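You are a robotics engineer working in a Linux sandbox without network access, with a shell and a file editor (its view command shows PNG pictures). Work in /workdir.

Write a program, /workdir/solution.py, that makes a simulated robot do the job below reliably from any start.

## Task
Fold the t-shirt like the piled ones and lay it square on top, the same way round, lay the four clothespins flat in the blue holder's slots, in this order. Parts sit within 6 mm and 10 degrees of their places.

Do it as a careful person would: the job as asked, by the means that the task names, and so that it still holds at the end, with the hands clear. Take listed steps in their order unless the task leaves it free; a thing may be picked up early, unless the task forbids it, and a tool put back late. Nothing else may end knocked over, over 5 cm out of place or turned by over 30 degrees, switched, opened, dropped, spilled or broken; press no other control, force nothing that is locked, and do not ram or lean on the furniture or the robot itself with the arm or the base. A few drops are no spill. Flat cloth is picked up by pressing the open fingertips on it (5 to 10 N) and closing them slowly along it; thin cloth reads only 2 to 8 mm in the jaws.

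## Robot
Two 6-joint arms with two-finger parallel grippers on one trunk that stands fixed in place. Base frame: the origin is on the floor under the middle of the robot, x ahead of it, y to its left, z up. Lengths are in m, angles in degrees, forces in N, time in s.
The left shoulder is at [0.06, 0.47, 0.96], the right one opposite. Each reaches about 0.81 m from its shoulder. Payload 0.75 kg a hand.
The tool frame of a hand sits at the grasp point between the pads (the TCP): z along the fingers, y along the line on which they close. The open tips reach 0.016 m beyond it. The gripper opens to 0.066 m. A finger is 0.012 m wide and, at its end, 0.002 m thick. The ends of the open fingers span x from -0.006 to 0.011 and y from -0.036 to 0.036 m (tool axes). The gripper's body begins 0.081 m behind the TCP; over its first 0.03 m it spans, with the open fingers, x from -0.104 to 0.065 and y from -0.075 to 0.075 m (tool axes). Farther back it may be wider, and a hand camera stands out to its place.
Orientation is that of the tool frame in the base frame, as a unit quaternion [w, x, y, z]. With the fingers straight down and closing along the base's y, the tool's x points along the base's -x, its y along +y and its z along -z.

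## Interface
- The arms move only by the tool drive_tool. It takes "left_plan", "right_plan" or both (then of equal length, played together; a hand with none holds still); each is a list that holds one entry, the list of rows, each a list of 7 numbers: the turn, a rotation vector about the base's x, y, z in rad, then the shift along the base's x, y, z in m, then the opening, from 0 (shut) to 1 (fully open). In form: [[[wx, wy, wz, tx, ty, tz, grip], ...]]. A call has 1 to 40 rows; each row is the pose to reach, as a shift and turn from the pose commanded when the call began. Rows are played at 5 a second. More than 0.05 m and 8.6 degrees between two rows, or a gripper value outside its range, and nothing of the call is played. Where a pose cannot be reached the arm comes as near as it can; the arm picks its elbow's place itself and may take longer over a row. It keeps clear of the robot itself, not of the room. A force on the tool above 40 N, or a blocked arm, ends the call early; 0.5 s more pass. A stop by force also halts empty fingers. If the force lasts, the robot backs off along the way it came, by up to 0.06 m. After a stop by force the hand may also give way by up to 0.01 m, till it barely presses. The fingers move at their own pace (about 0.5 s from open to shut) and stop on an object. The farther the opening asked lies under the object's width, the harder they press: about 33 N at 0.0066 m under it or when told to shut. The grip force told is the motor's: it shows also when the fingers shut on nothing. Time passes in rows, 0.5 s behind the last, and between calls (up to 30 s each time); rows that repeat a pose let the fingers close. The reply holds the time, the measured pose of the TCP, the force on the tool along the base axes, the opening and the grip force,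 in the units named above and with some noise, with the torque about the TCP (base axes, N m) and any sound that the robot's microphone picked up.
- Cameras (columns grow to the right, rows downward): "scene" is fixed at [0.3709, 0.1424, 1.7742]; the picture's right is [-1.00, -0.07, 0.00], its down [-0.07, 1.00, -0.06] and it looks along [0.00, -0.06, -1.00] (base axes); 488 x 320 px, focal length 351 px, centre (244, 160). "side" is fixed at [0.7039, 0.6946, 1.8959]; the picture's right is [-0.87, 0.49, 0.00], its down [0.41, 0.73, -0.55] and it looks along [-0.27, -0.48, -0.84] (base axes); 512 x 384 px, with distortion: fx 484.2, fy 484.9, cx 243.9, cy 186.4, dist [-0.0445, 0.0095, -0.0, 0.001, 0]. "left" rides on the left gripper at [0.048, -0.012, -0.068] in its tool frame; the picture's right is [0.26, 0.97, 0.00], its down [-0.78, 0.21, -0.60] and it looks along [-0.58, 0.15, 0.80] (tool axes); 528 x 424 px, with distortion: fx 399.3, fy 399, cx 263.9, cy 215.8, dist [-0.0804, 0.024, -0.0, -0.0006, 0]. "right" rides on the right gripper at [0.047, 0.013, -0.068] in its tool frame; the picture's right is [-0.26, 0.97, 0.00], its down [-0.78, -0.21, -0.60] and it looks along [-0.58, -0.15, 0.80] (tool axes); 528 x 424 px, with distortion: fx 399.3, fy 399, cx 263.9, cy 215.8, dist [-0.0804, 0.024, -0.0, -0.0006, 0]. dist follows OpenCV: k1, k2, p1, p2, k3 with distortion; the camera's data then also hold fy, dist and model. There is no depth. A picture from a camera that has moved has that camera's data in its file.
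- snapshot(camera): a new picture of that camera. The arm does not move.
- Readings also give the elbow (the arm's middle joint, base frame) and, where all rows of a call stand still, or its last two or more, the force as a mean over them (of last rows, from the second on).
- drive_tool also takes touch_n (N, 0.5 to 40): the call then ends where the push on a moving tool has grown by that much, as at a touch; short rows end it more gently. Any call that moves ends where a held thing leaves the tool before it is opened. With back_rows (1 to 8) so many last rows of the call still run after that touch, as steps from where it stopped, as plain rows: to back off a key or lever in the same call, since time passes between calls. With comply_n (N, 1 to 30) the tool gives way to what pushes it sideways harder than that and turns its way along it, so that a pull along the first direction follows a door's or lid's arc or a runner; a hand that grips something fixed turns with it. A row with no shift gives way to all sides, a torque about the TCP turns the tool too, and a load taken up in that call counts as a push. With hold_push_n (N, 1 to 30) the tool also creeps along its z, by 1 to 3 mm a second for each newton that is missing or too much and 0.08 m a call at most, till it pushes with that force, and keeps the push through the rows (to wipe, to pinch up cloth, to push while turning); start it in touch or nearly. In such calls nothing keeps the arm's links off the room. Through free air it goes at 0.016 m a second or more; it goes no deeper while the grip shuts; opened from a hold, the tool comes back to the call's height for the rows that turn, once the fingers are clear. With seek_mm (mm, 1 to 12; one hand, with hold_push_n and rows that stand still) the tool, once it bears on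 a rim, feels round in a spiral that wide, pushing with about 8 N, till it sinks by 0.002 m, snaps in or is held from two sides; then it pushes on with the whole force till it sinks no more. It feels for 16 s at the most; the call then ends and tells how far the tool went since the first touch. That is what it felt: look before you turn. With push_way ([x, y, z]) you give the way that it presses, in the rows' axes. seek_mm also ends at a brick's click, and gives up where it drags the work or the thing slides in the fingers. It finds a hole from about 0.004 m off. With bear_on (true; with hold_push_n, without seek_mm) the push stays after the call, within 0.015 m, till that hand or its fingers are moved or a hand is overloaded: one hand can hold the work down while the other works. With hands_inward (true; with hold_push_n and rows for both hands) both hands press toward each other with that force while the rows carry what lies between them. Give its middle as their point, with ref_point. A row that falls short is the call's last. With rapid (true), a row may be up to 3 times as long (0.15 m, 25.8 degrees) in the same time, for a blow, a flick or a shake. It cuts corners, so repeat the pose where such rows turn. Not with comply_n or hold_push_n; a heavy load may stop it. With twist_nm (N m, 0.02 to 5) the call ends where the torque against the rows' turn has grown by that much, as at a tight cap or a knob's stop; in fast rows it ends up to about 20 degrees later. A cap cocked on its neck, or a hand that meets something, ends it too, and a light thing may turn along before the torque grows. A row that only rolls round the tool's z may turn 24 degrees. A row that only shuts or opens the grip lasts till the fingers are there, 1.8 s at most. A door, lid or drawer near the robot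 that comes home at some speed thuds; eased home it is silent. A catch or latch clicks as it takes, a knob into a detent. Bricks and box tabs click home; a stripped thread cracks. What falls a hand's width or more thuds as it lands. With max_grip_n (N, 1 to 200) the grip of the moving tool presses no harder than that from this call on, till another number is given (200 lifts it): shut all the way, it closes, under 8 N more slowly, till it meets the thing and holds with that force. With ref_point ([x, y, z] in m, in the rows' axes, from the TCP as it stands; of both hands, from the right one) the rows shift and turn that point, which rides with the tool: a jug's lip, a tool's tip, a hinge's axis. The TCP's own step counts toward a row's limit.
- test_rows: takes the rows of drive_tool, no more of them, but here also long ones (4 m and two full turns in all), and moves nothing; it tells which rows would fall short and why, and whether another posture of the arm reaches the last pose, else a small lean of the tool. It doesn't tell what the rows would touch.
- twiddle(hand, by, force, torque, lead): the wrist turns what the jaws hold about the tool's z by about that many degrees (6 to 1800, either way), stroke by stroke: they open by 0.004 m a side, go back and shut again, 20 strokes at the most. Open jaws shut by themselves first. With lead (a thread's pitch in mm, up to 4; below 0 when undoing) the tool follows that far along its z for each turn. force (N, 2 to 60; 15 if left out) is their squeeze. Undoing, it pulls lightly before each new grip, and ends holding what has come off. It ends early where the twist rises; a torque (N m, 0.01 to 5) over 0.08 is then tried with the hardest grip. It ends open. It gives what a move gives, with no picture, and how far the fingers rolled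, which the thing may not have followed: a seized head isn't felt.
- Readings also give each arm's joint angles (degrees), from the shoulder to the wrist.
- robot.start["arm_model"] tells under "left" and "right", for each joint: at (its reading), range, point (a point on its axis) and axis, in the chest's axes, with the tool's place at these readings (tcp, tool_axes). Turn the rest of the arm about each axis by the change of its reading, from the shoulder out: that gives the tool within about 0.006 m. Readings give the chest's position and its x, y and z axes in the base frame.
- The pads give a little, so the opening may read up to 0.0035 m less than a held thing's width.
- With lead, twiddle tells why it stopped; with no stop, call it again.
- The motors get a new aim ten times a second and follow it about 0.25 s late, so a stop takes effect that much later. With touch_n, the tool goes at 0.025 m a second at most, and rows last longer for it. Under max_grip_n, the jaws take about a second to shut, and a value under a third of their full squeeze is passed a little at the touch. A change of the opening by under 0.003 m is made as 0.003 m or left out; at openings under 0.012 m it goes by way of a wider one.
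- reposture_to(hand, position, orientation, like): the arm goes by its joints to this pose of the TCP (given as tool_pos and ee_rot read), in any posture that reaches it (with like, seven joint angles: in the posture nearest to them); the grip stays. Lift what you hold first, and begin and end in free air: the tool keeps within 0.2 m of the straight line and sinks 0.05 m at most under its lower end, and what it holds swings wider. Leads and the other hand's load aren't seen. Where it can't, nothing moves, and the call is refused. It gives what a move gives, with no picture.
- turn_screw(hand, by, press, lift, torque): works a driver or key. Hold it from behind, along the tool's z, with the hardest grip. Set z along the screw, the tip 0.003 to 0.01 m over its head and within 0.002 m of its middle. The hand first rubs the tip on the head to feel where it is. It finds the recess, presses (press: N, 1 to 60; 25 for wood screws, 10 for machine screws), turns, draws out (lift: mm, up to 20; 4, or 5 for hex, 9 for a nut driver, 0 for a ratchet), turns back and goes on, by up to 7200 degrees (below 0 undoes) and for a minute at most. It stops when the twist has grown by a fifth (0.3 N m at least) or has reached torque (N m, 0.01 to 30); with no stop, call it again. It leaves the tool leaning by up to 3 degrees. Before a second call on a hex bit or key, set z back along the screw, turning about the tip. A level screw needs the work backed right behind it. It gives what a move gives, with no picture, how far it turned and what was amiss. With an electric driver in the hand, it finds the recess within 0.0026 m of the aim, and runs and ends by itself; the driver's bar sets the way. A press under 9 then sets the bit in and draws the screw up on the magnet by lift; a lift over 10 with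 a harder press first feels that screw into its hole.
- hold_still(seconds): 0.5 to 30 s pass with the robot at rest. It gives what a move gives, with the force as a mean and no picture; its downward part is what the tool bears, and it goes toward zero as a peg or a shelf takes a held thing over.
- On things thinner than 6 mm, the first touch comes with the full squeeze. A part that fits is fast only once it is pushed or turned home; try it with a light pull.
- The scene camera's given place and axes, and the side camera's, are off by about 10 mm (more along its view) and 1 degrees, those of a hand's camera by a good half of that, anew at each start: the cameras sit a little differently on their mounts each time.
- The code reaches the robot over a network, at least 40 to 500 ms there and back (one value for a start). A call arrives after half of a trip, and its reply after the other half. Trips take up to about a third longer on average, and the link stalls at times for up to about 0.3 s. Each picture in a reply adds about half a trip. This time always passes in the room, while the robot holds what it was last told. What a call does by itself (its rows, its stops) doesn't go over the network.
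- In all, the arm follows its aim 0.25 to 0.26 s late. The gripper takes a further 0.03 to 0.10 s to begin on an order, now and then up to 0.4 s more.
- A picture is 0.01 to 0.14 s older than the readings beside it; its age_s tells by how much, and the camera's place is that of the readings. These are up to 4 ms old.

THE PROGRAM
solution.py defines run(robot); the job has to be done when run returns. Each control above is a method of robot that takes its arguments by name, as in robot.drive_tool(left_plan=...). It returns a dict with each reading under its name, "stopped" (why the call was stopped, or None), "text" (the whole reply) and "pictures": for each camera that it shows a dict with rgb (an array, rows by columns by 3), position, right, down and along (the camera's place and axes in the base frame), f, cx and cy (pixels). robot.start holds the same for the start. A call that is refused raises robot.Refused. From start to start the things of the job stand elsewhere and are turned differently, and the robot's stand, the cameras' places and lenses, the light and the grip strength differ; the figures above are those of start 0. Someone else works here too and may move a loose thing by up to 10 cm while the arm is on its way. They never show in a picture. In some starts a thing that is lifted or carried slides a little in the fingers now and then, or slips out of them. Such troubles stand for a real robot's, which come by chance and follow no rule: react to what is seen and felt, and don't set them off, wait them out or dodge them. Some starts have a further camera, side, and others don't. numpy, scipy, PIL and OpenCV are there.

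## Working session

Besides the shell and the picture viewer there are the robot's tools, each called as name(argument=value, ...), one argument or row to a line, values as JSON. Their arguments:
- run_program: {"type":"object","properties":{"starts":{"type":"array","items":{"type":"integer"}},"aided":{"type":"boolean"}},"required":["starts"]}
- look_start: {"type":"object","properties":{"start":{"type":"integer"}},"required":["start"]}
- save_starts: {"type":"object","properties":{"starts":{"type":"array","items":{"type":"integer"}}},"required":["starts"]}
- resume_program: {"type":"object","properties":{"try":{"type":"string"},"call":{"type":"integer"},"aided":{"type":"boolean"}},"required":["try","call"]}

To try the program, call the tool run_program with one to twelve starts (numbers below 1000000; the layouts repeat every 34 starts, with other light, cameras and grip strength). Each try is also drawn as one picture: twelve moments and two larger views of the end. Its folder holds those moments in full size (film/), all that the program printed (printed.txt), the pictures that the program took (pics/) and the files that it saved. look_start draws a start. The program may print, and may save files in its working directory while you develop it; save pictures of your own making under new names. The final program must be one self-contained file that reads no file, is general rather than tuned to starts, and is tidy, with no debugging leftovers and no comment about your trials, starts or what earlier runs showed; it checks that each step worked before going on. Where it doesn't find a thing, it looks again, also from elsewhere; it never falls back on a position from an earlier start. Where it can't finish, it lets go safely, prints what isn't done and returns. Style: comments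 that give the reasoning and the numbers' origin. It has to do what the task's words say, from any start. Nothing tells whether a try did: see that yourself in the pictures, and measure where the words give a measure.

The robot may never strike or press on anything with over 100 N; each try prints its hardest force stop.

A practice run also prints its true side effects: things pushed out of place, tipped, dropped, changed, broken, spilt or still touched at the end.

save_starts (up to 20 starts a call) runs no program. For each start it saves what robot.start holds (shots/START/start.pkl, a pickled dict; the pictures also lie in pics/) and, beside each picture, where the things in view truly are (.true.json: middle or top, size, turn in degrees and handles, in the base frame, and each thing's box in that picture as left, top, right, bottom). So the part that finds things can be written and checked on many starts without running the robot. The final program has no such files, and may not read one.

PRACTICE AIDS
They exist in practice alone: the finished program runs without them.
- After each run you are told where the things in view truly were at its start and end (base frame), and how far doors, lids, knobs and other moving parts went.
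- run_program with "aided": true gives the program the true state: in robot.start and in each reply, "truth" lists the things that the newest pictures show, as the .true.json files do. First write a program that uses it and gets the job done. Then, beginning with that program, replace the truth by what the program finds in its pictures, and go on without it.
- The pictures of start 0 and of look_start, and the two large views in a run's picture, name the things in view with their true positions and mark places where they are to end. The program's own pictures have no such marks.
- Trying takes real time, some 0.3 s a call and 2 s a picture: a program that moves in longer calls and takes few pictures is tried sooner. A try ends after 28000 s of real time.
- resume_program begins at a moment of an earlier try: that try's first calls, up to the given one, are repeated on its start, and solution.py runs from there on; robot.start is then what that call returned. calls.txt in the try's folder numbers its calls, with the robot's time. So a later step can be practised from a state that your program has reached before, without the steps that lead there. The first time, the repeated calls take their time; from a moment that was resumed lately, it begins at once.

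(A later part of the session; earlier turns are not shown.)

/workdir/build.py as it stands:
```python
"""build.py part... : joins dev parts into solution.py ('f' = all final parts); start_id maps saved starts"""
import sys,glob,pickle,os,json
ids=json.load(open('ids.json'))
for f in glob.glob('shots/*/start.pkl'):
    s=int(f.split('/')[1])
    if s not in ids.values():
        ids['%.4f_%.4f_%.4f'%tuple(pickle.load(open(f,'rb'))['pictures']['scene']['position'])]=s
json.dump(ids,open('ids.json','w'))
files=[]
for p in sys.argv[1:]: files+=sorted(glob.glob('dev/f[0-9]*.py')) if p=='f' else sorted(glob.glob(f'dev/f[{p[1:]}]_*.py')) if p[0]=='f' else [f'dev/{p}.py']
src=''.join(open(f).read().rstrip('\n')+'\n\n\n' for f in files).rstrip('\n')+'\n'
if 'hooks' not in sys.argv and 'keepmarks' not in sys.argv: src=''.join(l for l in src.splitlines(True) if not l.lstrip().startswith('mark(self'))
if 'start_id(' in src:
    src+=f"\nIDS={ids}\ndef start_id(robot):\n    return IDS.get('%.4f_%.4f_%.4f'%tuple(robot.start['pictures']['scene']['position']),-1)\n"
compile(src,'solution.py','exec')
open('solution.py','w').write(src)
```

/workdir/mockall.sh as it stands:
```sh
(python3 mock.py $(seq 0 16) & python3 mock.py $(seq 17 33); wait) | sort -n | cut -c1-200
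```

```bash
cd /workdir && sed -n 60,140p mock.py | cut -c1-220
```

```text
    def snapshot(s,camera):
        s.pics+=1; d=dict(ST['pictures'][camera])
        if camera!='scene':
            t,R=forward(camera,s.q[camera]); A=R@s.mount[camera][1]; d.update(position=t+R@(s.mount[camera][0]-TIP),right=A[:,0],down=A[:,1],along=A[:,2])
        p=Picture(d); im=np.zeros_like(p.rgb)+np.uint8([190,190,140])
        def draw(F,P,h,c):
            pts=np.concatenate([np.linspace(a,b,12) for a,b in zip(P,np.roll(P,-1,0))]); W=F(pts[:,:1],pts[:,1:],h)
            if ((W-p.place)@p.axes[:,2]).min()>.02: cv2.fillPoly(im,[(p.pixels(W)*16).astype(np.int32)],c,cv2.LINE_AA,4)
        draw(*s.cloth,.003,(200,110,40)); draw(s.pile,PILE,.03,(200,110,40))
        for h in(.001,.013): draw(s.holder,HOLDER,h,(40,70,140))
        for q in s.pins: draw(q,PIN,.008 if apart(q.origin,s.holder.origin)>.07 else .014,(190,155,90))
        if camera!='scene':
            m=cv2.erode(finger_mask(p,s.mount[camera],s.gap[camera]).astype(np.uint8),np.ones((9,9),np.uint8)); im[m>0]=20
        d['rgb']=im; s.last=im; return {**s.read(),'pictures':{camera:d}}
def after(cls,name,fn):
    f=getattr(cls,name)
    def g(self,*a):
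        r=f(self,*a); fn(self,*a); return r
    setattr(cls,name,g)
after(Folding,'tuck_side',lambda self,sh,side: setattr(M,'cloth',(M.cloth[0],HALF_FOLDED if side>0 else STRIP)))
_slide=slide
def slide(arm,st,*a):
    _slide(arm,st,*a)
    if arm.side=='right': M.pile=frame_at(M.pile.origin+st[-1].origin-st[0].origin,M.pile.yaw); return
    F,P=M.cloth; F=st[-1].shifted(*st[0].local(F.origin),F.yaw-st[0].yaw)
    if os.environ.get('NOISE'): F=F.shifted(*RNG.normal(0,.006,2),RNG.normal(0,5 if P is PILE else 1))
    M.cloth=F,P
_ce=Folding.carry_end
def ce(self,held,st):
    _ce(self,held,st)
    if M.stage=="H" and len(st)==12: M.cloth=(st[-1][0].shifted(0.262-0.434,0),(STRIP).clip([0.25,-1],1))
Folding.carry_end=ce
_fh=Folding.fold_hem
def fh(self,*a):
    b=_fh(self,*a); M.cloth=(b,PILE); return b
Folding.fold_hem=fh
after(Folding,'lay_on_pile',lambda self,*a: setattr(M,'cloth',(Frame(2,2,0),PILE)))
def staged(cls,name,tag):
    f=getattr(cls,name)
    def g(self,*a):
        M.stage=tag if isinstance(tag,str) else tag(*a); return f(self,*a)
    setattr(cls,name,g)
for n,t in dict(fold_side=lambda s,side:'L' if side>0 else 'R',bring_in_right_cuff='D',bring_in_strip='W',fold_hem='H',turn_round='T',lay_on_pile='Y',return_pile='B').items(): staged(Folding,n,t)
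_mp=Scene.measure_pile
def mp(self,*a):
    if M.stage=='B': M.pile=self.pile; M.trace.append(round(apart(self.pile.origin,M.home.origin)*1000))
    return _mp(self,*a)
Scene.measure_pile=mp
ONSIDE=[int(os.environ.get('ONSIDE',0))]
def pin_shape(*a):
    if M.stage=='P' and M.onside>0 and len(M.pins)-sum(apart(p.origin,M.holder.origin)<.06 for p in M.pins)==1: M.onside-=1; return 0,.016
    return 200e-6,.016
LL=lay.layouts(); RNG=np.random.default_rng(int(os.environ.get('NOISE',0)))
for k in map(int,sys.argv[1:]) if sys.argv[1:] else range(34):
    l=LL[k]
    if l['P'] is None or len(l['pins'])<4 or not l['holder']: print(k,'incomplete'); continue
    M=Mock(l); rd=M.read(); L,R=Arm(M,'left',rd),Arm(M,'right',rd); info=[]
    M.onside=ONSIDE[0]; M.trace=[]; M.home=l['P']
    try:
        if os.environ.get('FULL'):
            S=survey_shirt(M,L,R); M.stage='S'; sc=Scene(R,S)
        else:
            L.mount,R.mount=M.mount['left'],M.mount['right']; sc=Scene.__new__(Scene); vars(sc).update(right=R,shirt=l['S'],pile=l['P'],holder=M.holder,loose=list(M.pins),table=footprint((l['S'],SHIRT),(M.holder,HOLDER),
        F,K=Folding(L,R,sc),Pins(L,R,sc); before=list(M.pins); P=sc.pile
        M.stage='K'; K.clear_away(F.work_areas()); R.park(); info+=['parked',sum(p not in before for p in M.pins),'in',[round(c*1000) for p in M.pins if (c:=min(signed_distance(np.array([p(u,0)[:2] for u in(-.045,0,.045)
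        if os.environ.get('KONLY'): raise Unfinished
        if os.environ.get('PONLY'): M.cloth=(Frame(2,2,0),PILE); M.stage='P'; K.fill_holder(); R.park(); raise Unfinished('ok')
        if os.environ.get('BONLY'): sc.pile=F.laying_place(); M.cloth=(Frame(2,2,0),PILE)
        else: F.fold_and_lay(); stand_clear([L,R])
        if not os.environ.get('NOB'): F.return_pile()
        if os.environ.get('FULL'): M.stage='P'; K.fill_holder(); R.park()
    except Unfinished as e: info.append(str(e))
    except Exception as e: info.append(traceback.format_exc()[-500:]); cv2.imwrite('pics/a.png',M.last[...,::-1])
    print(k,*info,M.trace,M.calls,M.pics,M.rows,{a+':'+b:round(v) for (a,b),v in M.worst.items()},flush=True)
```

```bash
cd /workdir && sed -i 's/    _slide(arm,st,\*a)/    went=_slide(arm,st,*a)/; s/M.pile.yaw); return$/M.pile.yaw); return went/' mock.py && time bash mockall.sh 2>&1 | cut -c1-170 | tail -40; FULL=1 python3 mock.py 0 7 | cut -c1-200; python3 build.py f dbg hooks y6; cat dev/y6.py
```

```text
0 parked 2 in [] y 0.17 ['l', 'r', 81, 10] 288 56 1742 {}
1 parked 2 in [] y 0.16 ['r', 'r', 163, 10] 293 56 1731 {'T:lJ6': 111, 'T:rJ6': 110, 'B:rJ6': 110}
2 parked 3 in [] y 0.16 ['r', 'r', 'r', 124, 10] 314 58 1807 {'T:lJ6': 111}
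3 parked 1 in [] y 0.16 ['r', 114, 10] 275 54 1686 {'T:lJ6': 111}
4 parked 3 in [] y 0.16 ['r', 'r', 'r', 151, 10] 311 58 1820 {'T:lJ6': 111}
5 parked 2 in [] y 0.16 ['r', 'r', 110, 10] 295 56 1733 {'K:rnear': -249, 'R:lJ2': 73, 'T:lJ6': 111, 'T:rJ6': 110, 'B:rJ6': 110}
6 parked 1 in [] y 0.16 ['r', 140, 10] 261 52 1643 {'R:lJ2': 70, 'T:lJ6': 111, 'T:rJ6': 112, 'Y:rJ6': 110, 'B:rJ6': 112}
7 parked 1 in [-1] y 0.16 ['r', 215, 10] 274 54 1702 {'T:lJ6': 111}
8 parked 1 in [] y 0.16 ['r', 180, 10] 275 54 1687 {'T:lJ6': 111}
9 parked 2 in [] y 0.16 ['r', 'r', 55, 10] 289 56 1692 {'K:rnear': -253, 'L:lnear': -241, 'R:lnear': -234, 'T:lJ6': 111, 'T:rJ6': 114, 'Y:rJ6': 111, 'B:rJ6': 114}
10 parked 1 in [] y 0.16 ['r', 77, 10] 275 54 1693 {'T:lJ6': 111}
11 incomplete
12 parked 1 in [] y 0.16 ['r', 137, 10] 275 54 1689 {'T:lJ6': 111, 'T:rJ6': 110, 'B:rJ6': 110}
13 parked 2 in [] y 0.16 ['l', 'r', 77, 10] 288 56 1742 {'K:lnear': -251, 'T:lJ6': 111}
14 parked 2 in [] y 0.16 ['l', 'r', 159, 10] 294 56 1772 {'T:lJ6': 111}
15 parked 3 in [] y 0.16 ['l', 'r', 'r', 143, 10] 315 58 1850 {'T:lJ6': 111}
16 parked 2 in [] y 0.16 ['l', 'r', 91, 10] 288 56 1724 {'K:lnear': -251, 'T:lJ6': 111}
17 parked 0 in [] y 0.16 [122, 10] 254 52 1619 {'R:lJ2': 73, 'T:lJ6': 111}
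18 parked 1 in [] y 0.16 ['r', 92, 10] 265 54 1671 {'K:rnear': -247, 'R:lnear': -250, 'T:lJ6': 111}
19 parked 2 in [] y 0.16 ['l', 'r', 131, 10] 311 58 1853 {'T:lJ6': 113}
20 parked 2 in [] y 0.16 ['r', 'r', 149, 10] 282 54 1688 {'R:lJ2': 70, 'T:lJ6': 111}
21 parked 3 in [] y 0.16 ['r', 'l', 'r', 132, 10] 314 58 1811 {'T:lJ6': 111}
22 parked 3 in [] y 0.16 ['r', 'r', 'r', 158, 10] 329 60 1853 {'H:rstep': 83, 'H:rJ7': 201, 'H:rJ5': 172, 'H:rlow': -11, 'T:lJ6': 110}
23 parked 2 in [] y 0.16 ['r', 'l', 167, 10] 295 56 1772 {'T:lJ6': 111}
24 parked 2 in [] y 0.16 ['r', 'r', 73, 10] 289 56 1696 {'R:lJ2': 82, 'T:lJ6': 111, 'T:rJ6': 113, 'Y:rJ6': 111, 'B:rJ6': 113}
25 parked 1 in [] y 0.16 ['r', 187, 10] 275 54 1704 {'T:lJ6': 111}
26 parked 3 in [] y 0.16 ['r', 'r', 'r'] 294 54 1664 {'T:lJ6': 110}
27 parked 3 in [] y 0.16 ['l', 'r', 'r', 42, 10] 312 58 1769 {'T:lJ6': 111}
28 parked 2 in [] y 0.16 ['r', 'l', 166, 10] 294 56 1747 {'T:lJ6': 111}
29 incomplete
30 parked 1 in [] y 0.16 ['r', 95, 10] 269 54 1637 {'T:lJ6': 111}
31 parked 4 in [] y 0.16 ['r', 'r', 'l', 'r', 152, 10] 335 60 1912 {'T:lJ6': 111}
32 parked 3 in [] y 0.16 ['r', 'l', 'r', 204, 10] 316 58 1865 {'T:lJ6': 111}
33 parked 1 in [] y 0.16 ['r', 113, 10] 261 52 1612 {'L:lnear': -224, 'R:lnear': -227, 'T:lJ6': 111}
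0 parked 2 in [] y 0.17 ['l', 'r', 80, 10, 'r', 'r', 'r', 'r'] 395 87 2281 {}
7 parked 1 in [] y 0.16 ['r', 208, 10, 'r', 'r', 'r', 'r'] 396 97 2362 {'T:lJ6': 111}
VARIANTS = {}
real	1m20.749s
user	2m29.631s
sys	0m3.757s
```

run_program(
  starts=[75,87,68,83,65,60,43,58,45,90,63,67],
  aided=true,
)

```text
start 75: the program ran to its end; ended at 834 s after 421 calls; force stops 0; side effects: none; picture: runs/041_start75/film.png
truly, at the start (base frame, m): orange t-shirt middle [0.591, 0.224, 0.742], its own corners (two of the hem, then the upper outer ends) [[0.344, 0.081, 0.742], [0.377, 0.413, 0.742], [0.73, 0.464, 0.743], [0.681, -0.038, 0.743]], the middle of its top edge [0.793, 0.205, 0.742], 100% lying open; blue holder middle [0.397, -0.291, 0.746], turned -90.0 degrees; clothespin middle [0.339, -0.139, 0.748], turned -91.0 degrees; clothespin middle [0.411, -0.025, 0.748], turned -121.0 degrees; clothespin middle [0.502, -0.282, 0.748], turned -96.0 degrees; clothespin middle [0.492, -0.131, 0.748], turned -128.0 degrees; folded orange t-shirt middle [0.732, -0.201, 0.771], turned -84.0 degrees; folded orange t-shirt middle [0.744, -0.193, 0.75], turned -87.0 degrees
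truly, at the end (base frame, m): orange t-shirt middle [0.703, -0.209, 0.795], its own corners (two of the hem, then the upper outer ends) [[0.772, -0.147, 0.802], [0.813, -0.24, 0.803], [0.696, -0.153, 0.8], [0.701, -0.264, 0.802]], the middle of its top edge [0.786, -0.195, 0.79], 27% lying open; blue holder middle [0.397, -0.291, 0.746], turned -90.0 degrees; clothespin middle [0.398, -0.306, 0.754], turned 178.0 degrees; clothespin middle [0.398, -0.34, 0.754], turned 179.0 degrees; clothespin middle [0.399, -0.244, 0.754], turned -180.0 degrees; clothespin middle [0.399, -0.275, 0.754], turned 180.0 degrees; mustard pot middle [0.397, 0.579, 0.757], turned 90.0 degrees; pepper pot middle [0.357, 0.634, 0.768], turned 90.0 degrees; salt pot middle [0.432, 0.634, 0.768], turned 90.0 degrees; egg spoon middle [0.395, 0.685, 0.748], turned -88.0 degrees; egg spoon middle [0.395, 0.734, 0.748], turned -92.0 degrees; egg cup middle [0.359, 0.797, 0.758], turned 90.0 degrees

start 87: the program ran to its end; ended at 1286 s after 732 calls; force stops 0; side effects: none; picture: runs/041_start87/film.png
truly, at the start (base frame, m): orange t-shirt middle [0.6, 0.253, 0.742], its own corners (two of the hem, then the upper outer ends) [[0.363, 0.094, 0.742], [0.374, 0.427, 0.742], [0.723, 0.501, 0.743], [0.707, -0.003, 0.743]], the middle of its top edge [0.803, 0.246, 0.742], 100% lying open; blue holder middle [0.422, -0.239, 0.746], turned 174.0 degrees; clothespin middle [0.353, -0.036, 0.748], turned 86.0 degrees; clothespin middle [0.393, -0.117, 0.748], turned -94.0 degrees; clothespin middle [0.451, -0.062, 0.748], turned 96.0 degrees; clothespin middle [0.524, 0.023, 0.748], turned -106.0 degrees; folded orange t-shirt middle [0.689, -0.172, 0.771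], turned -67.0 degrees; folded orange t-shirt middle [0.696, -0.164, 0.75], turned -69.0 degrees
truly, at the end (base frame, m): orange t-shirt middle [0.667, -0.189, 0.795], its own corners (two of the hem, then the upper outer ends) [[0.748, -0.115, 0.796], [0.775, -0.186, 0.798], [0.647, -0.139, 0.795], [0.696, -0.233, 0.799]], the middle of its top edge [0.764, -0.152, 0.797], 26% lying open; blue holder middle [0.414, -0.242, 0.746], turned 174.0 degrees; clothespin middle [0.429, -0.245, 0.754], turned 84.0 degrees; clothespin middle [0.398, -0.243, 0.754], turned -96.0 degrees; clothespin middle [0.368, -0.238, 0.754], turned 82.0 degrees; clothespin middle [0.461, -0.248, 0.754], turned 84.0 degrees; mustard pot middle [0.397, 0.629, 0.757], turned 90.0 degrees; pepper pot middle [0.357, 0.684, 0.768], turned 90.0 degrees; salt pot middle [0.432, 0.684, 0.768], turned 90.0 degrees; egg spoon middle [0.395, 0.735, 0.748], turned -88.0 degrees; egg spoon middle [0.395, 0.784, 0.748], turned -92.0 degrees
The clothespins are not done: not all of them seem to lie flat in their slots

start 68: the program ran to its end; ended at 648 s after 418 calls; force stops 0; side effects: none; picture: runs/041_start68/film.png
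truly, at the start (base frame, m): orange t-shirt middle [0.581, 0.391, 0.742], its own corners (two of the hem, then the upper outer ends) [[0.353, 0.22, 0.742], [0.346, 0.553, 0.742], [0.691, 0.646, 0.743], [0.701, 0.141, 0.743]], the middle of its top edge [0.784, 0.395, 0.742], 100% lying open; blue holder middle [0.405, -0.156, 0.746], turned -85.0 degrees; clothespin middle [0.363, -0.016, 0.748], turned 87.0 degrees; clothespin middle [0.309, -0.093, 0.748], turned 89.0 degrees; clothespin middle [0.469, -0.035, 0.748], turned 138.0 degrees; clothespin middle [0.467, 0.111, 0.748], turned -178.0 degrees
truly, at the end (base frame, m): orange t-shirt middle [0.671, -0.053, 0.793], its own corners (two of the hem, then the upper outer ends) [[0.75, 0.05, 0.797], [0.781, -0.068, 0.793], [0.643, -0.001, 0.795], [0.7, -0.087, 0.792]], the middle of its top edge [0.754, -0.008, 0.788], 28% lying open; blue holder middle [0.405, -0.161, 0.746], turned -82.0 degrees; clothespin middle [0.407, -0.179, 0.754], turned 8.0 degrees; clothespin middle [0.4, -0.114, 0.754], turned 9.0 degrees; clothespin middle [0.411, -0.209, 0.754], turned -171.0 degrees; clothespin middle [0.403, -0.143, 0.754], turned 10.0 degrees; mustard pot middle [0.397, 0.729, 0.757], turned 90.0 degrees; pepper pot middle [0.357, 0.784, 0.768], turned 90.0 degrees; salt pot middle [0.432, 0.784, 0.768], turned 90.0 degrees; egg spoon middle [0.395, 0.835, 0.748], turned -88.0 degrees

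start 83: the program ran to its end; ended at 731 s after 448 calls; force stops 0; side effects: none; picture: runs/041_start83/film.png
truly, at the start (base frame, m): orange t-shirt middle [0.549, 0.295, 0.742], its own corners (two of the hem, then the upper outer ends) [[0.315, 0.132, 0.742], [0.32, 0.465, 0.742], [0.667, 0.546, 0.743], [0.66, 0.041, 0.743]], the middle of its top edge [0.752, 0.292, 0.742], 100% lying open; blue holder middle [0.437, -0.204, 0.746], turned -100.0 degrees; clothespin middle [0.342, 0.063, 0.748], turned 102.0 degrees; clothespin middle [0.394, -0.045, 0.748], turned 105.0 degrees; clothespin middle [0.437, -0.048, 0.748], turned 88.0 degrees; clothespin middle [0.527, 0.018, 0.748], turned -104.0 degrees; folded orange t-shirt middle [0.699, -0.095, 0.771], turned -96.0 degrees; folded orange t-shirt middle [0.709, -0.098, 0.75], turned -99.0 degrees
truly, at the end (base frame, m): orange t-shirt middle [0.68, -0.066, 0.793], its own corners (two of the hem, then the upper outer ends) [[0.782, -0.041, 0.793], [0.786, -0.087, 0.791], [0.681, -0.01, 0.795], [0.691, -0.119, 0.791]], the middle of its top edge [0.771, -0.056, 0.798], 26% lying open; blue holder middle [0.437, -0.204, 0.746], turned -100.0 degrees; clothespin middle [0.428, -0.253, 0.754], turned -14.0 degrees; clothespin middle [0.446, -0.158, 0.754], turned -10.0 degrees; clothespin middle [0.433, -0.222, 0.754], turned -11.0 degrees; clothespin middle [0.441, -0.188, 0.754], turned 170.0 degrees; mustard pot middle [0.397, 0.679, 0.757], turned 90.0 degrees; pepper pot middle [0.357, 0.734, 0.768], turned 90.0 degrees; salt pot middle [0.432, 0.734, 0.768], turned 90.0 degrees; egg spoon middle [0.395, 0.785, 0.748], turned -88.0 degrees; egg spoon middle [0.395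, 0.834, 0.748], turned -92.0 degrees

start 65: the program ran to its end; ended at 721 s after 486 calls; force stops 0; side effects: none; picture: runs/041_start65/film.png
truly, at the start (base frame, m): orange t-shirt middle [0.56, 0.321, 0.742], its own corners (two of the hem, then the upper outer ends) [[0.325, 0.16, 0.742], [0.332, 0.493, 0.742], [0.681, 0.571, 0.743], [0.668, 0.067, 0.742]], the middle of its top edge [0.763, 0.316, 0.742], 100% lying open; blue holder middle [0.41, -0.192, 0.746], turned 145.0 degrees; clothespin middle [0.383, 0.062, 0.748], turned 75.0 degrees; clothespin middle [0.444, 0.014, 0.748], turned -80.0 degrees; clothespin middle [0.575, 0.03, 0.748], turned 146.0 degrees; clothespin middle [0.504, -0.035, 0.748], turned -100.0 degrees
truly, at the end (base frame, m): orange t-shirt middle [0.671, -0.144, 0.793], its own corners (two of the hem, then the upper outer ends) [[0.777, -0.096, 0.803], [0.778, -0.186, 0.792], [0.675, -0.088, 0.803], [0.682, -0.189, 0.79]], the middle of its top edge [0.77, -0.142, 0.787], 27% lying open; blue holder middle [0.41, -0.192, 0.746], turned 146.0 degrees; clothespin middle [0.398, -0.181, 0.754], turned 56.0 degrees; clothespin middle [0.45, -0.217, 0.754], turned -126.0 degrees; clothespin middle [0.423, -0.202, 0.754], turned -125.0 degrees; clothespin middle [0.371, -0.165, 0.754], turned -125.0 degrees; mustard pot middle [0.397, 0.679, 0.757], turned 90.0 degrees

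start 60: the program ran to its end; ended at 769 s after 498 calls; force stops 0; side effects: none; picture: runs/041_start60/film.png
truly, at the start (base frame, m): orange t-shirt middle [0.522, 0.363, 0.742], its own corners (two of the hem, then the upper outer ends) [[0.286, 0.203, 0.742], [0.296, 0.536, 0.742], [0.644, 0.612, 0.743], [0.629, 0.107, 0.743]], the middle of its top edge [0.725, 0.357, 0.742], 100% lying open; blue holder middle [0.332, -0.146, 0.746], turned -61.0 degrees; clothespin middle [0.282, 0.009, 0.748], turned 88.0 degrees; clothespin middle [0.331, 0.058, 0.748], turned -101.0 degrees; clothespin middle [0.4, 0.04, 0.748], turned 82.0 degrees; clothespin middle [0.454, -0.026, 0.748], turned -94.0 degrees; folded orange t-shirt middle [0.632, -0.071, 0.771], turned -64.0 degrees; folded orange t-shirt middle [0.639, -0.065, 0.75], turned -67.0 degrees
truly, at the end (base frame, m): orange t-shirt middle [0.594, -0.083, 0.794], its own corners (two of the hem, then the upper outer ends) [[0.697, -0.024, 0.794], [0.697, -0.079, 0.793], [0.572, -0.026, 0.797], [0.642, -0.126, 0.791]], the middle of its top edge [0.684, -0.038, 0.792], 27% lying open; blue holder middle [0.335, -0.147, 0.746], turned -63.0 degrees; clothespin middle [0.313, -0.106, 0.754], turned 27.0 degrees; clothespin middle [0.328, -0.135, 0.754], turned -152.0 degrees; clothespin middle [0.341, -0.162, 0.754], turned 28.0 degrees; clothespin middle [0.358, -0.19, 0.754], turned -153.0 degrees; mustard pot middle [0.347, 0.729, 0.757], turned 90.0 degrees; pepper pot middle [0.307, 0.784, 0.768], turned 90.0 degrees; salt pot middle [0.382, 0.784, 0.768], turned 90.0 degrees

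start 43: the program ran to its end; ended at 1225 s after 657 calls; force stops 0; side effects: none; picture: runs/041_start43/film.png
truly, at the start (base frame, m): orange t-shirt middle [0.452, 0.281, 0.742], its own corners (two of the hem, then the upper outer ends) [[0.214, 0.124, 0.742], [0.228, 0.457, 0.742], [0.577, 0.528, 0.743], [0.556, 0.024, 0.743]], the middle of its top edge [0.655, 0.272, 0.742], 100% lying open; blue holder middle [0.286, -0.257, 0.746], turned -179.0 degrees; clothespin middle [0.271, 0.03, 0.748], turned 84.0 degrees; clothespin middle [0.253, -0.106, 0.748], turned -101.0 degrees; clothespin middle [0.33, -0.106, 0.748], turned 127.0 degrees; clothespin middle [0.439, 0.002, 0.748], turned 161.0 degrees; folded orange t-shirt middle [0.508, -0.198, 0.771], turned -87.0 degrees; folded orange t-shirt middle [0.519, -0.192, 0.75], turned -89.0 degrees
truly, at the end (base frame, m): orange t-shirt middle [0.461, -0.168, 0.785], its own corners (two of the hem, then the upper outer ends) [[0.438, -0.02, 0.75], [0.453, -0.048, 0.764], [0.468, -0.194, 0.79], [0.473, -0.105, 0.796]], the middle of its top edge [0.601, -0.191, 0.783], 34% lying open; blue holder middle [0.286, -0.257, 0.746], turned -179.0 degrees; clothespin middle [0.303, -0.258, 0.754], turned 92.0 degrees; clothespin middle [0.241, -0.259, 0.754], turned -87.0 degrees; clothespin middle [0.271, -0.259, 0.754], turned 91.0 degrees; clothespin middle [0.434, -0.078, 0.748], turned 173.0 degrees; mustard pot middle [0.297, 0.629, 0.757], turned 90.0 degrees; salt pot middle [0.332, 0.684, 0.768], turned 90.0 degrees; pepper pot middle [0.257, 0.684, 0.768], turned 90.0 degrees; egg spoon middle [0.295, 0.735, 0.748], turned -88.0 degrees; egg spoon middle [0.295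, 0.784, 0.748], turned -92.0 degrees; folded orange t-shirt middle [0.511, -0.199, 0.771], turned -90.0 degrees; egg cup middle [0.331, 0.846, 0.758], turned 90.0 degrees
The shirt is not folded onto the pile: a part of it lies beside the pile
The clothespins are not done: not all of them are in the holder

start 58: the program ran to its end; ended at 765 s after 416 calls; force stops 0; side effects: none; picture: runs/041_start58/film.png
truly, at the start (base frame, m): orange t-shirt middle [0.503, 0.28, 0.742], its own corners (two of the hem, then the upper outer ends) [[0.286, 0.094, 0.742], [0.258, 0.426, 0.742], [0.596, 0.541, 0.743], [0.639, 0.038, 0.743]], the middle of its top edge [0.705, 0.297, 0.742], 100% lying open; blue holder middle [0.308, -0.233, 0.746], turned 22.0 degrees; clothespin middle [0.234, -0.026, 0.748], turned 75.0 degrees; clothespin middle [0.293, -0.071, 0.748], turned -89.0 degrees; clothespin middle [0.37, -0.014, 0.748], turned 102.0 degrees; clothespin middle [0.503, -0.037, 0.748], turned 16.0 degrees; folded orange t-shirt middle [0.527, -0.201, 0.771], turned -86.0 degrees; folded orange t-shirt middle [0.54, -0.195, 0.75], turned -88.0 degrees
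truly, at the end (base frame, m): orange t-shirt middle [0.508, -0.202, 0.794], its own corners (two of the hem, then the upper outer ends) [[0.608, -0.172, 0.801], [0.606, -0.222, 0.797], [0.515, -0.143, 0.798], [0.513, -0.25, 0.79]], the middle of its top edge [0.605, -0.19, 0.792], 27% lying open; blue holder middle [0.308, -0.233, 0.746], turned 22.0 degrees; clothespin middle [0.352, -0.214, 0.754], turned 111.0 degrees; clothespin middle [0.292, -0.239, 0.754], turned -70.0 degrees; clothespin middle [0.32, -0.228, 0.754], turned 112.0 degrees; clothespin middle [0.263, -0.252, 0.754], turned 112.0 degrees; mustard pot middle [0.297, 0.629, 0.757], turned 90.0 degrees; salt pot middle [0.332, 0.684, 0.768], turned 90.0 degrees; pepper pot middle [0.257, 0.684, 0.768], turned 90.0 degrees; egg spoon middle [0.295, 0.735, 0.748], turned -88.0 degrees; egg spoon middle [0.295, 0.784, 0.748], turned -92.0 degrees; folded orange t-shirt middle [0.53, -0.203, 0.771], turned -87.0 degrees; egg cup middle [0.331, 0.846, 0.758], turned 90.0 degrees

start 45: the program ran to its end; ended at 651 s after 421 calls; force stops 0; side effects: none; picture: runs/041_start45/film.png
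truly, at the start (base frame, m): orange t-shirt middle [0.577, 0.305, 0.742], its own corners (two of the hem, then the upper outer ends) [[0.345, 0.139, 0.742], [0.346, 0.472, 0.742], [0.692, 0.557, 0.743], [0.691, 0.053, 0.743]], the middle of its top edge [0.78, 0.305, 0.742], 100% lying open; blue holder middle [0.427, -0.281, 0.746], turned -177.0 degrees; clothespin middle [0.351, -0.06, 0.748], turned -63.0 degrees; clothespin middle [0.374, -0.164, 0.748], turned -98.0 degrees; clothespin middle [0.502, -0.017, 0.748], turned 35.0 degrees; clothespin middle [0.446, -0.098, 0.748], turned -7.0 degrees
truly, at the end (base frame, m): orange t-shirt middle [0.661, -0.181, 0.795], its own corners (two of the hem, then the upper outer ends) [[0.761, -0.138, 0.806], [0.758, -0.22, 0.797], [0.687, -0.126, 0.801], [0.663, -0.233, 0.791]], the middle of its top edge [0.761, -0.18, 0.798], 26% lying open; blue holder middle [0.426, -0.281, 0.746], turned -177.0 degrees; clothespin middle [0.444, -0.28, 0.754], turned -88.0 degrees; clothespin middle [0.378, -0.282, 0.754], turned -87.0 degrees; clothespin middle [0.475, -0.276, 0.754], turned 93.0 degrees; clothespin middle [0.412, -0.281, 0.754], turned 92.0 degrees; mustard pot middle [0.397, 0.629, 0.757], turned 90.0 degrees

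start 90: the program ran to its end; ended at 723 s after 464 calls; force stops 0; side effects: none; picture: runs/041_start90/film.png
truly, at the start (base frame, m): orange t-shirt middle [0.628, 0.284, 0.742], its own corners (two of the hem, then the upper outer ends) [[0.398, 0.116, 0.742], [0.395, 0.449, 0.742], [0.741, 0.537, 0.743], [0.745, 0.033, 0.743]], the middle of its top edge [0.831, 0.285, 0.742], 100% lying open; blue holder middle [0.412, -0.26, 0.746], turned -82.0 degrees; clothespin middle [0.439, -0.009, 0.748], turned -18.0 degrees; clothespin middle [0.336, -0.019, 0.748], turned 60.0 degrees; clothespin middle [0.432, -0.123, 0.748], turned 104.0 degrees; clothespin middle [0.486, -0.112, 0.748], turned -107.0 degrees; folded orange t-shirt middle [0.644, -0.201, 0.771], turned -88.0 degrees; folded orange t-shirt middle [0.654, -0.196, 0.75], turned -91.0 degrees
truly, at the end (base frame, m): orange t-shirt middle [0.628, -0.199, 0.794], its own corners (two of the hem, then the upper outer ends) [[0.734, -0.179, 0.794], [0.729, -0.283, 0.789], [0.651, -0.135, 0.796], [0.621, -0.255, 0.804]], the middle of its top edge [0.729, -0.203, 0.788], 26% lying open; blue holder middle [0.413, -0.26, 0.746], turned -83.0 degrees; clothespin middle [0.416, -0.278, 0.754], turned 7.0 degrees; clothespin middle [0.42, -0.309, 0.754], turned 6.0 degrees; clothespin middle [0.413, -0.246, 0.754], turned 8.0 degrees; clothespin middle [0.408, -0.215, 0.754], turned -170.0 degrees; mustard pot middle [0.397, 0.629, 0.757], turned 90.0 degrees; pepper pot middle [0.357, 0.684, 0.768], turned 90.0 degrees; salt pot middle [0.432, 0.684, 0.768], turned 90.0 degrees; egg spoon middle [0.395, 0.735, 0.748], turned -88.0 degrees

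start 63: the program ran to its end; ended at 717 s after 461 calls; force stops 0; side effects: none; picture: runs/041_start63/film.png
truly, at the start (base frame, m): orange t-shirt middle [0.574, 0.32, 0.742], its own corners (two of the hem, then the upper outer ends) [[0.344, 0.152, 0.742], [0.341, 0.484, 0.742], [0.687, 0.573, 0.743], [0.691, 0.069, 0.743]], the middle of its top edge [0.777, 0.322, 0.742], 100% lying open; blue holder middle [0.415, -0.193, 0.746], turned -22.0 degrees; clothespin middle [0.364, 0.005, 0.748], turned 97.0 degrees; clothespin middle [0.317, -0.06, 0.748], turned 80.0 degrees; clothespin middle [0.446, 0.036, 0.748], turned 101.0 degrees; clothespin middle [0.489, -0.046, 0.748], turned -86.0 degrees; folded orange t-shirt middle [0.651, -0.134, 0.771], turned -76.0 degrees; folded orange t-shirt middle [0.661, -0.122, 0.75], turned -79.0 degrees
truly, at the end (base frame, m): orange t-shirt middle [0.631, -0.136, 0.794], its own corners (two of the hem, then the upper outer ends) [[0.739, -0.086, 0.801], [0.731, -0.181, 0.794], [0.619, -0.118, 0.794], [0.607, -0.168, 0.787]], the middle of its top edge [0.724, -0.115, 0.793], 28% lying open; blue holder middle [0.416, -0.191, 0.746], turned -22.0 degrees; clothespin middle [0.371, -0.174, 0.754], turned 68.0 degrees; clothespin middle [0.429, -0.196, 0.754], turned 68.0 degrees; clothespin middle [0.46, -0.21, 0.754], turned 68.0 degrees; clothespin middle [0.402, -0.183, 0.754], turned -113.0 degrees

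start 67: the program ran to its end; ended at 633 s after 383 calls; force stops 0; side effects: none; picture: runs/041_start67/film.png
truly, at the start (base frame, m): orange t-shirt middle [0.438, 0.225, 0.742], its own corners (two of the hem, then the upper outer ends) [[0.209, 0.056, 0.742], [0.204, 0.389, 0.742], [0.55, 0.479, 0.743], [0.556, -0.023, 0.743]], the middle of its top edge [0.641, 0.228, 0.742], 100% lying open; blue holder middle [0.286, -0.255, 0.746], turned -79.0 degrees; clothespin middle [0.251, -0.063, 0.748], turned 94.0 degrees; clothespin middle [0.302, -0.114, 0.748], turned -94.0 degrees; clothespin middle [0.354, -0.117, 0.748], turned 87.0 degrees; clothespin middle [0.411, -0.098, 0.748], turned -64.0 degrees; folded orange t-shirt middle [0.604, -0.144, 0.771], turned -105.0 degrees; folded orange t-shirt middle [0.614, -0.143, 0.75], turned -107.0 degrees
truly, at the end (base frame, m): orange t-shirt middle [0.579, -0.133, 0.794], its own corners (two of the hem, then the upper outer ends) [[0.683, -0.12, 0.796], [0.648, -0.207, 0.794], [0.598, -0.088, 0.795], [0.562, -0.184, 0.794]], the middle of its top edge [0.667, -0.164, 0.798], 28% lying open; blue holder middle [0.287, -0.254, 0.746], turned -79.0 degrees; clothespin middle [0.298, -0.3, 0.754], turned 10.0 degrees; clothespin middle [0.29, -0.27, 0.754], turned -170.0 degrees; clothespin middle [0.283, -0.237, 0.754], turned 11.0 degrees; clothespin middle [0.278, -0.209, 0.754], turned -168.0 degrees; mustard pot middle [0.297, 0.629, 0.757], turned 90.0 degrees; salt pot middle [0.332, 0.684, 0.768], turned 90.0 degrees; pepper pot middle [0.257, 0.684, 0.768], turned 90.0 degrees; egg spoon middle [0.294, 0.784, 0.748], turned -92.0 degrees
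```

```bash
cd /workdir && ls dev && wc -l dev/f*.py && ls runs | tail -14
```

```text
base.py
cam.py
dbg.py
e1.py
e2.py
e3.py
e4.py
e5.py
f1_geom.py
f2_cam.py
f3_arm.py
f4_calib.py
f5_find.py
f6_survey.py
f7_cloth.py
f8_pins.py
f9_run.py
hooks.py
kin.py
res.py
vars.py
x1.py
x2.py
x3.py
x4.py
x5.py
x6.py
x7.py
x8.py
xc.py
xd.py
xe.py
y1.py
y2.py
y3.py
y4.py
y5.py
y6.py
y7.py
y8.py
y9.py
z1.py
z2.py
z3.py
  146 dev/f1_geom.py
  161 dev/f2_cam.py
  249 dev/f3_arm.py
   42 dev/f4_calib.py
  159 dev/f5_find.py
   98 dev/f6_survey.py
  470 dev/f7_cloth.py
  302 dev/f8_pins.py
   32 dev/f9_run.py
 1659 total
039_start85
040_start85
041_start43
041_start45
041_start58
041_start60
041_start63
041_start65
041_start67
041_start68
041_start75
041_start83
041_start87
041_start90
```

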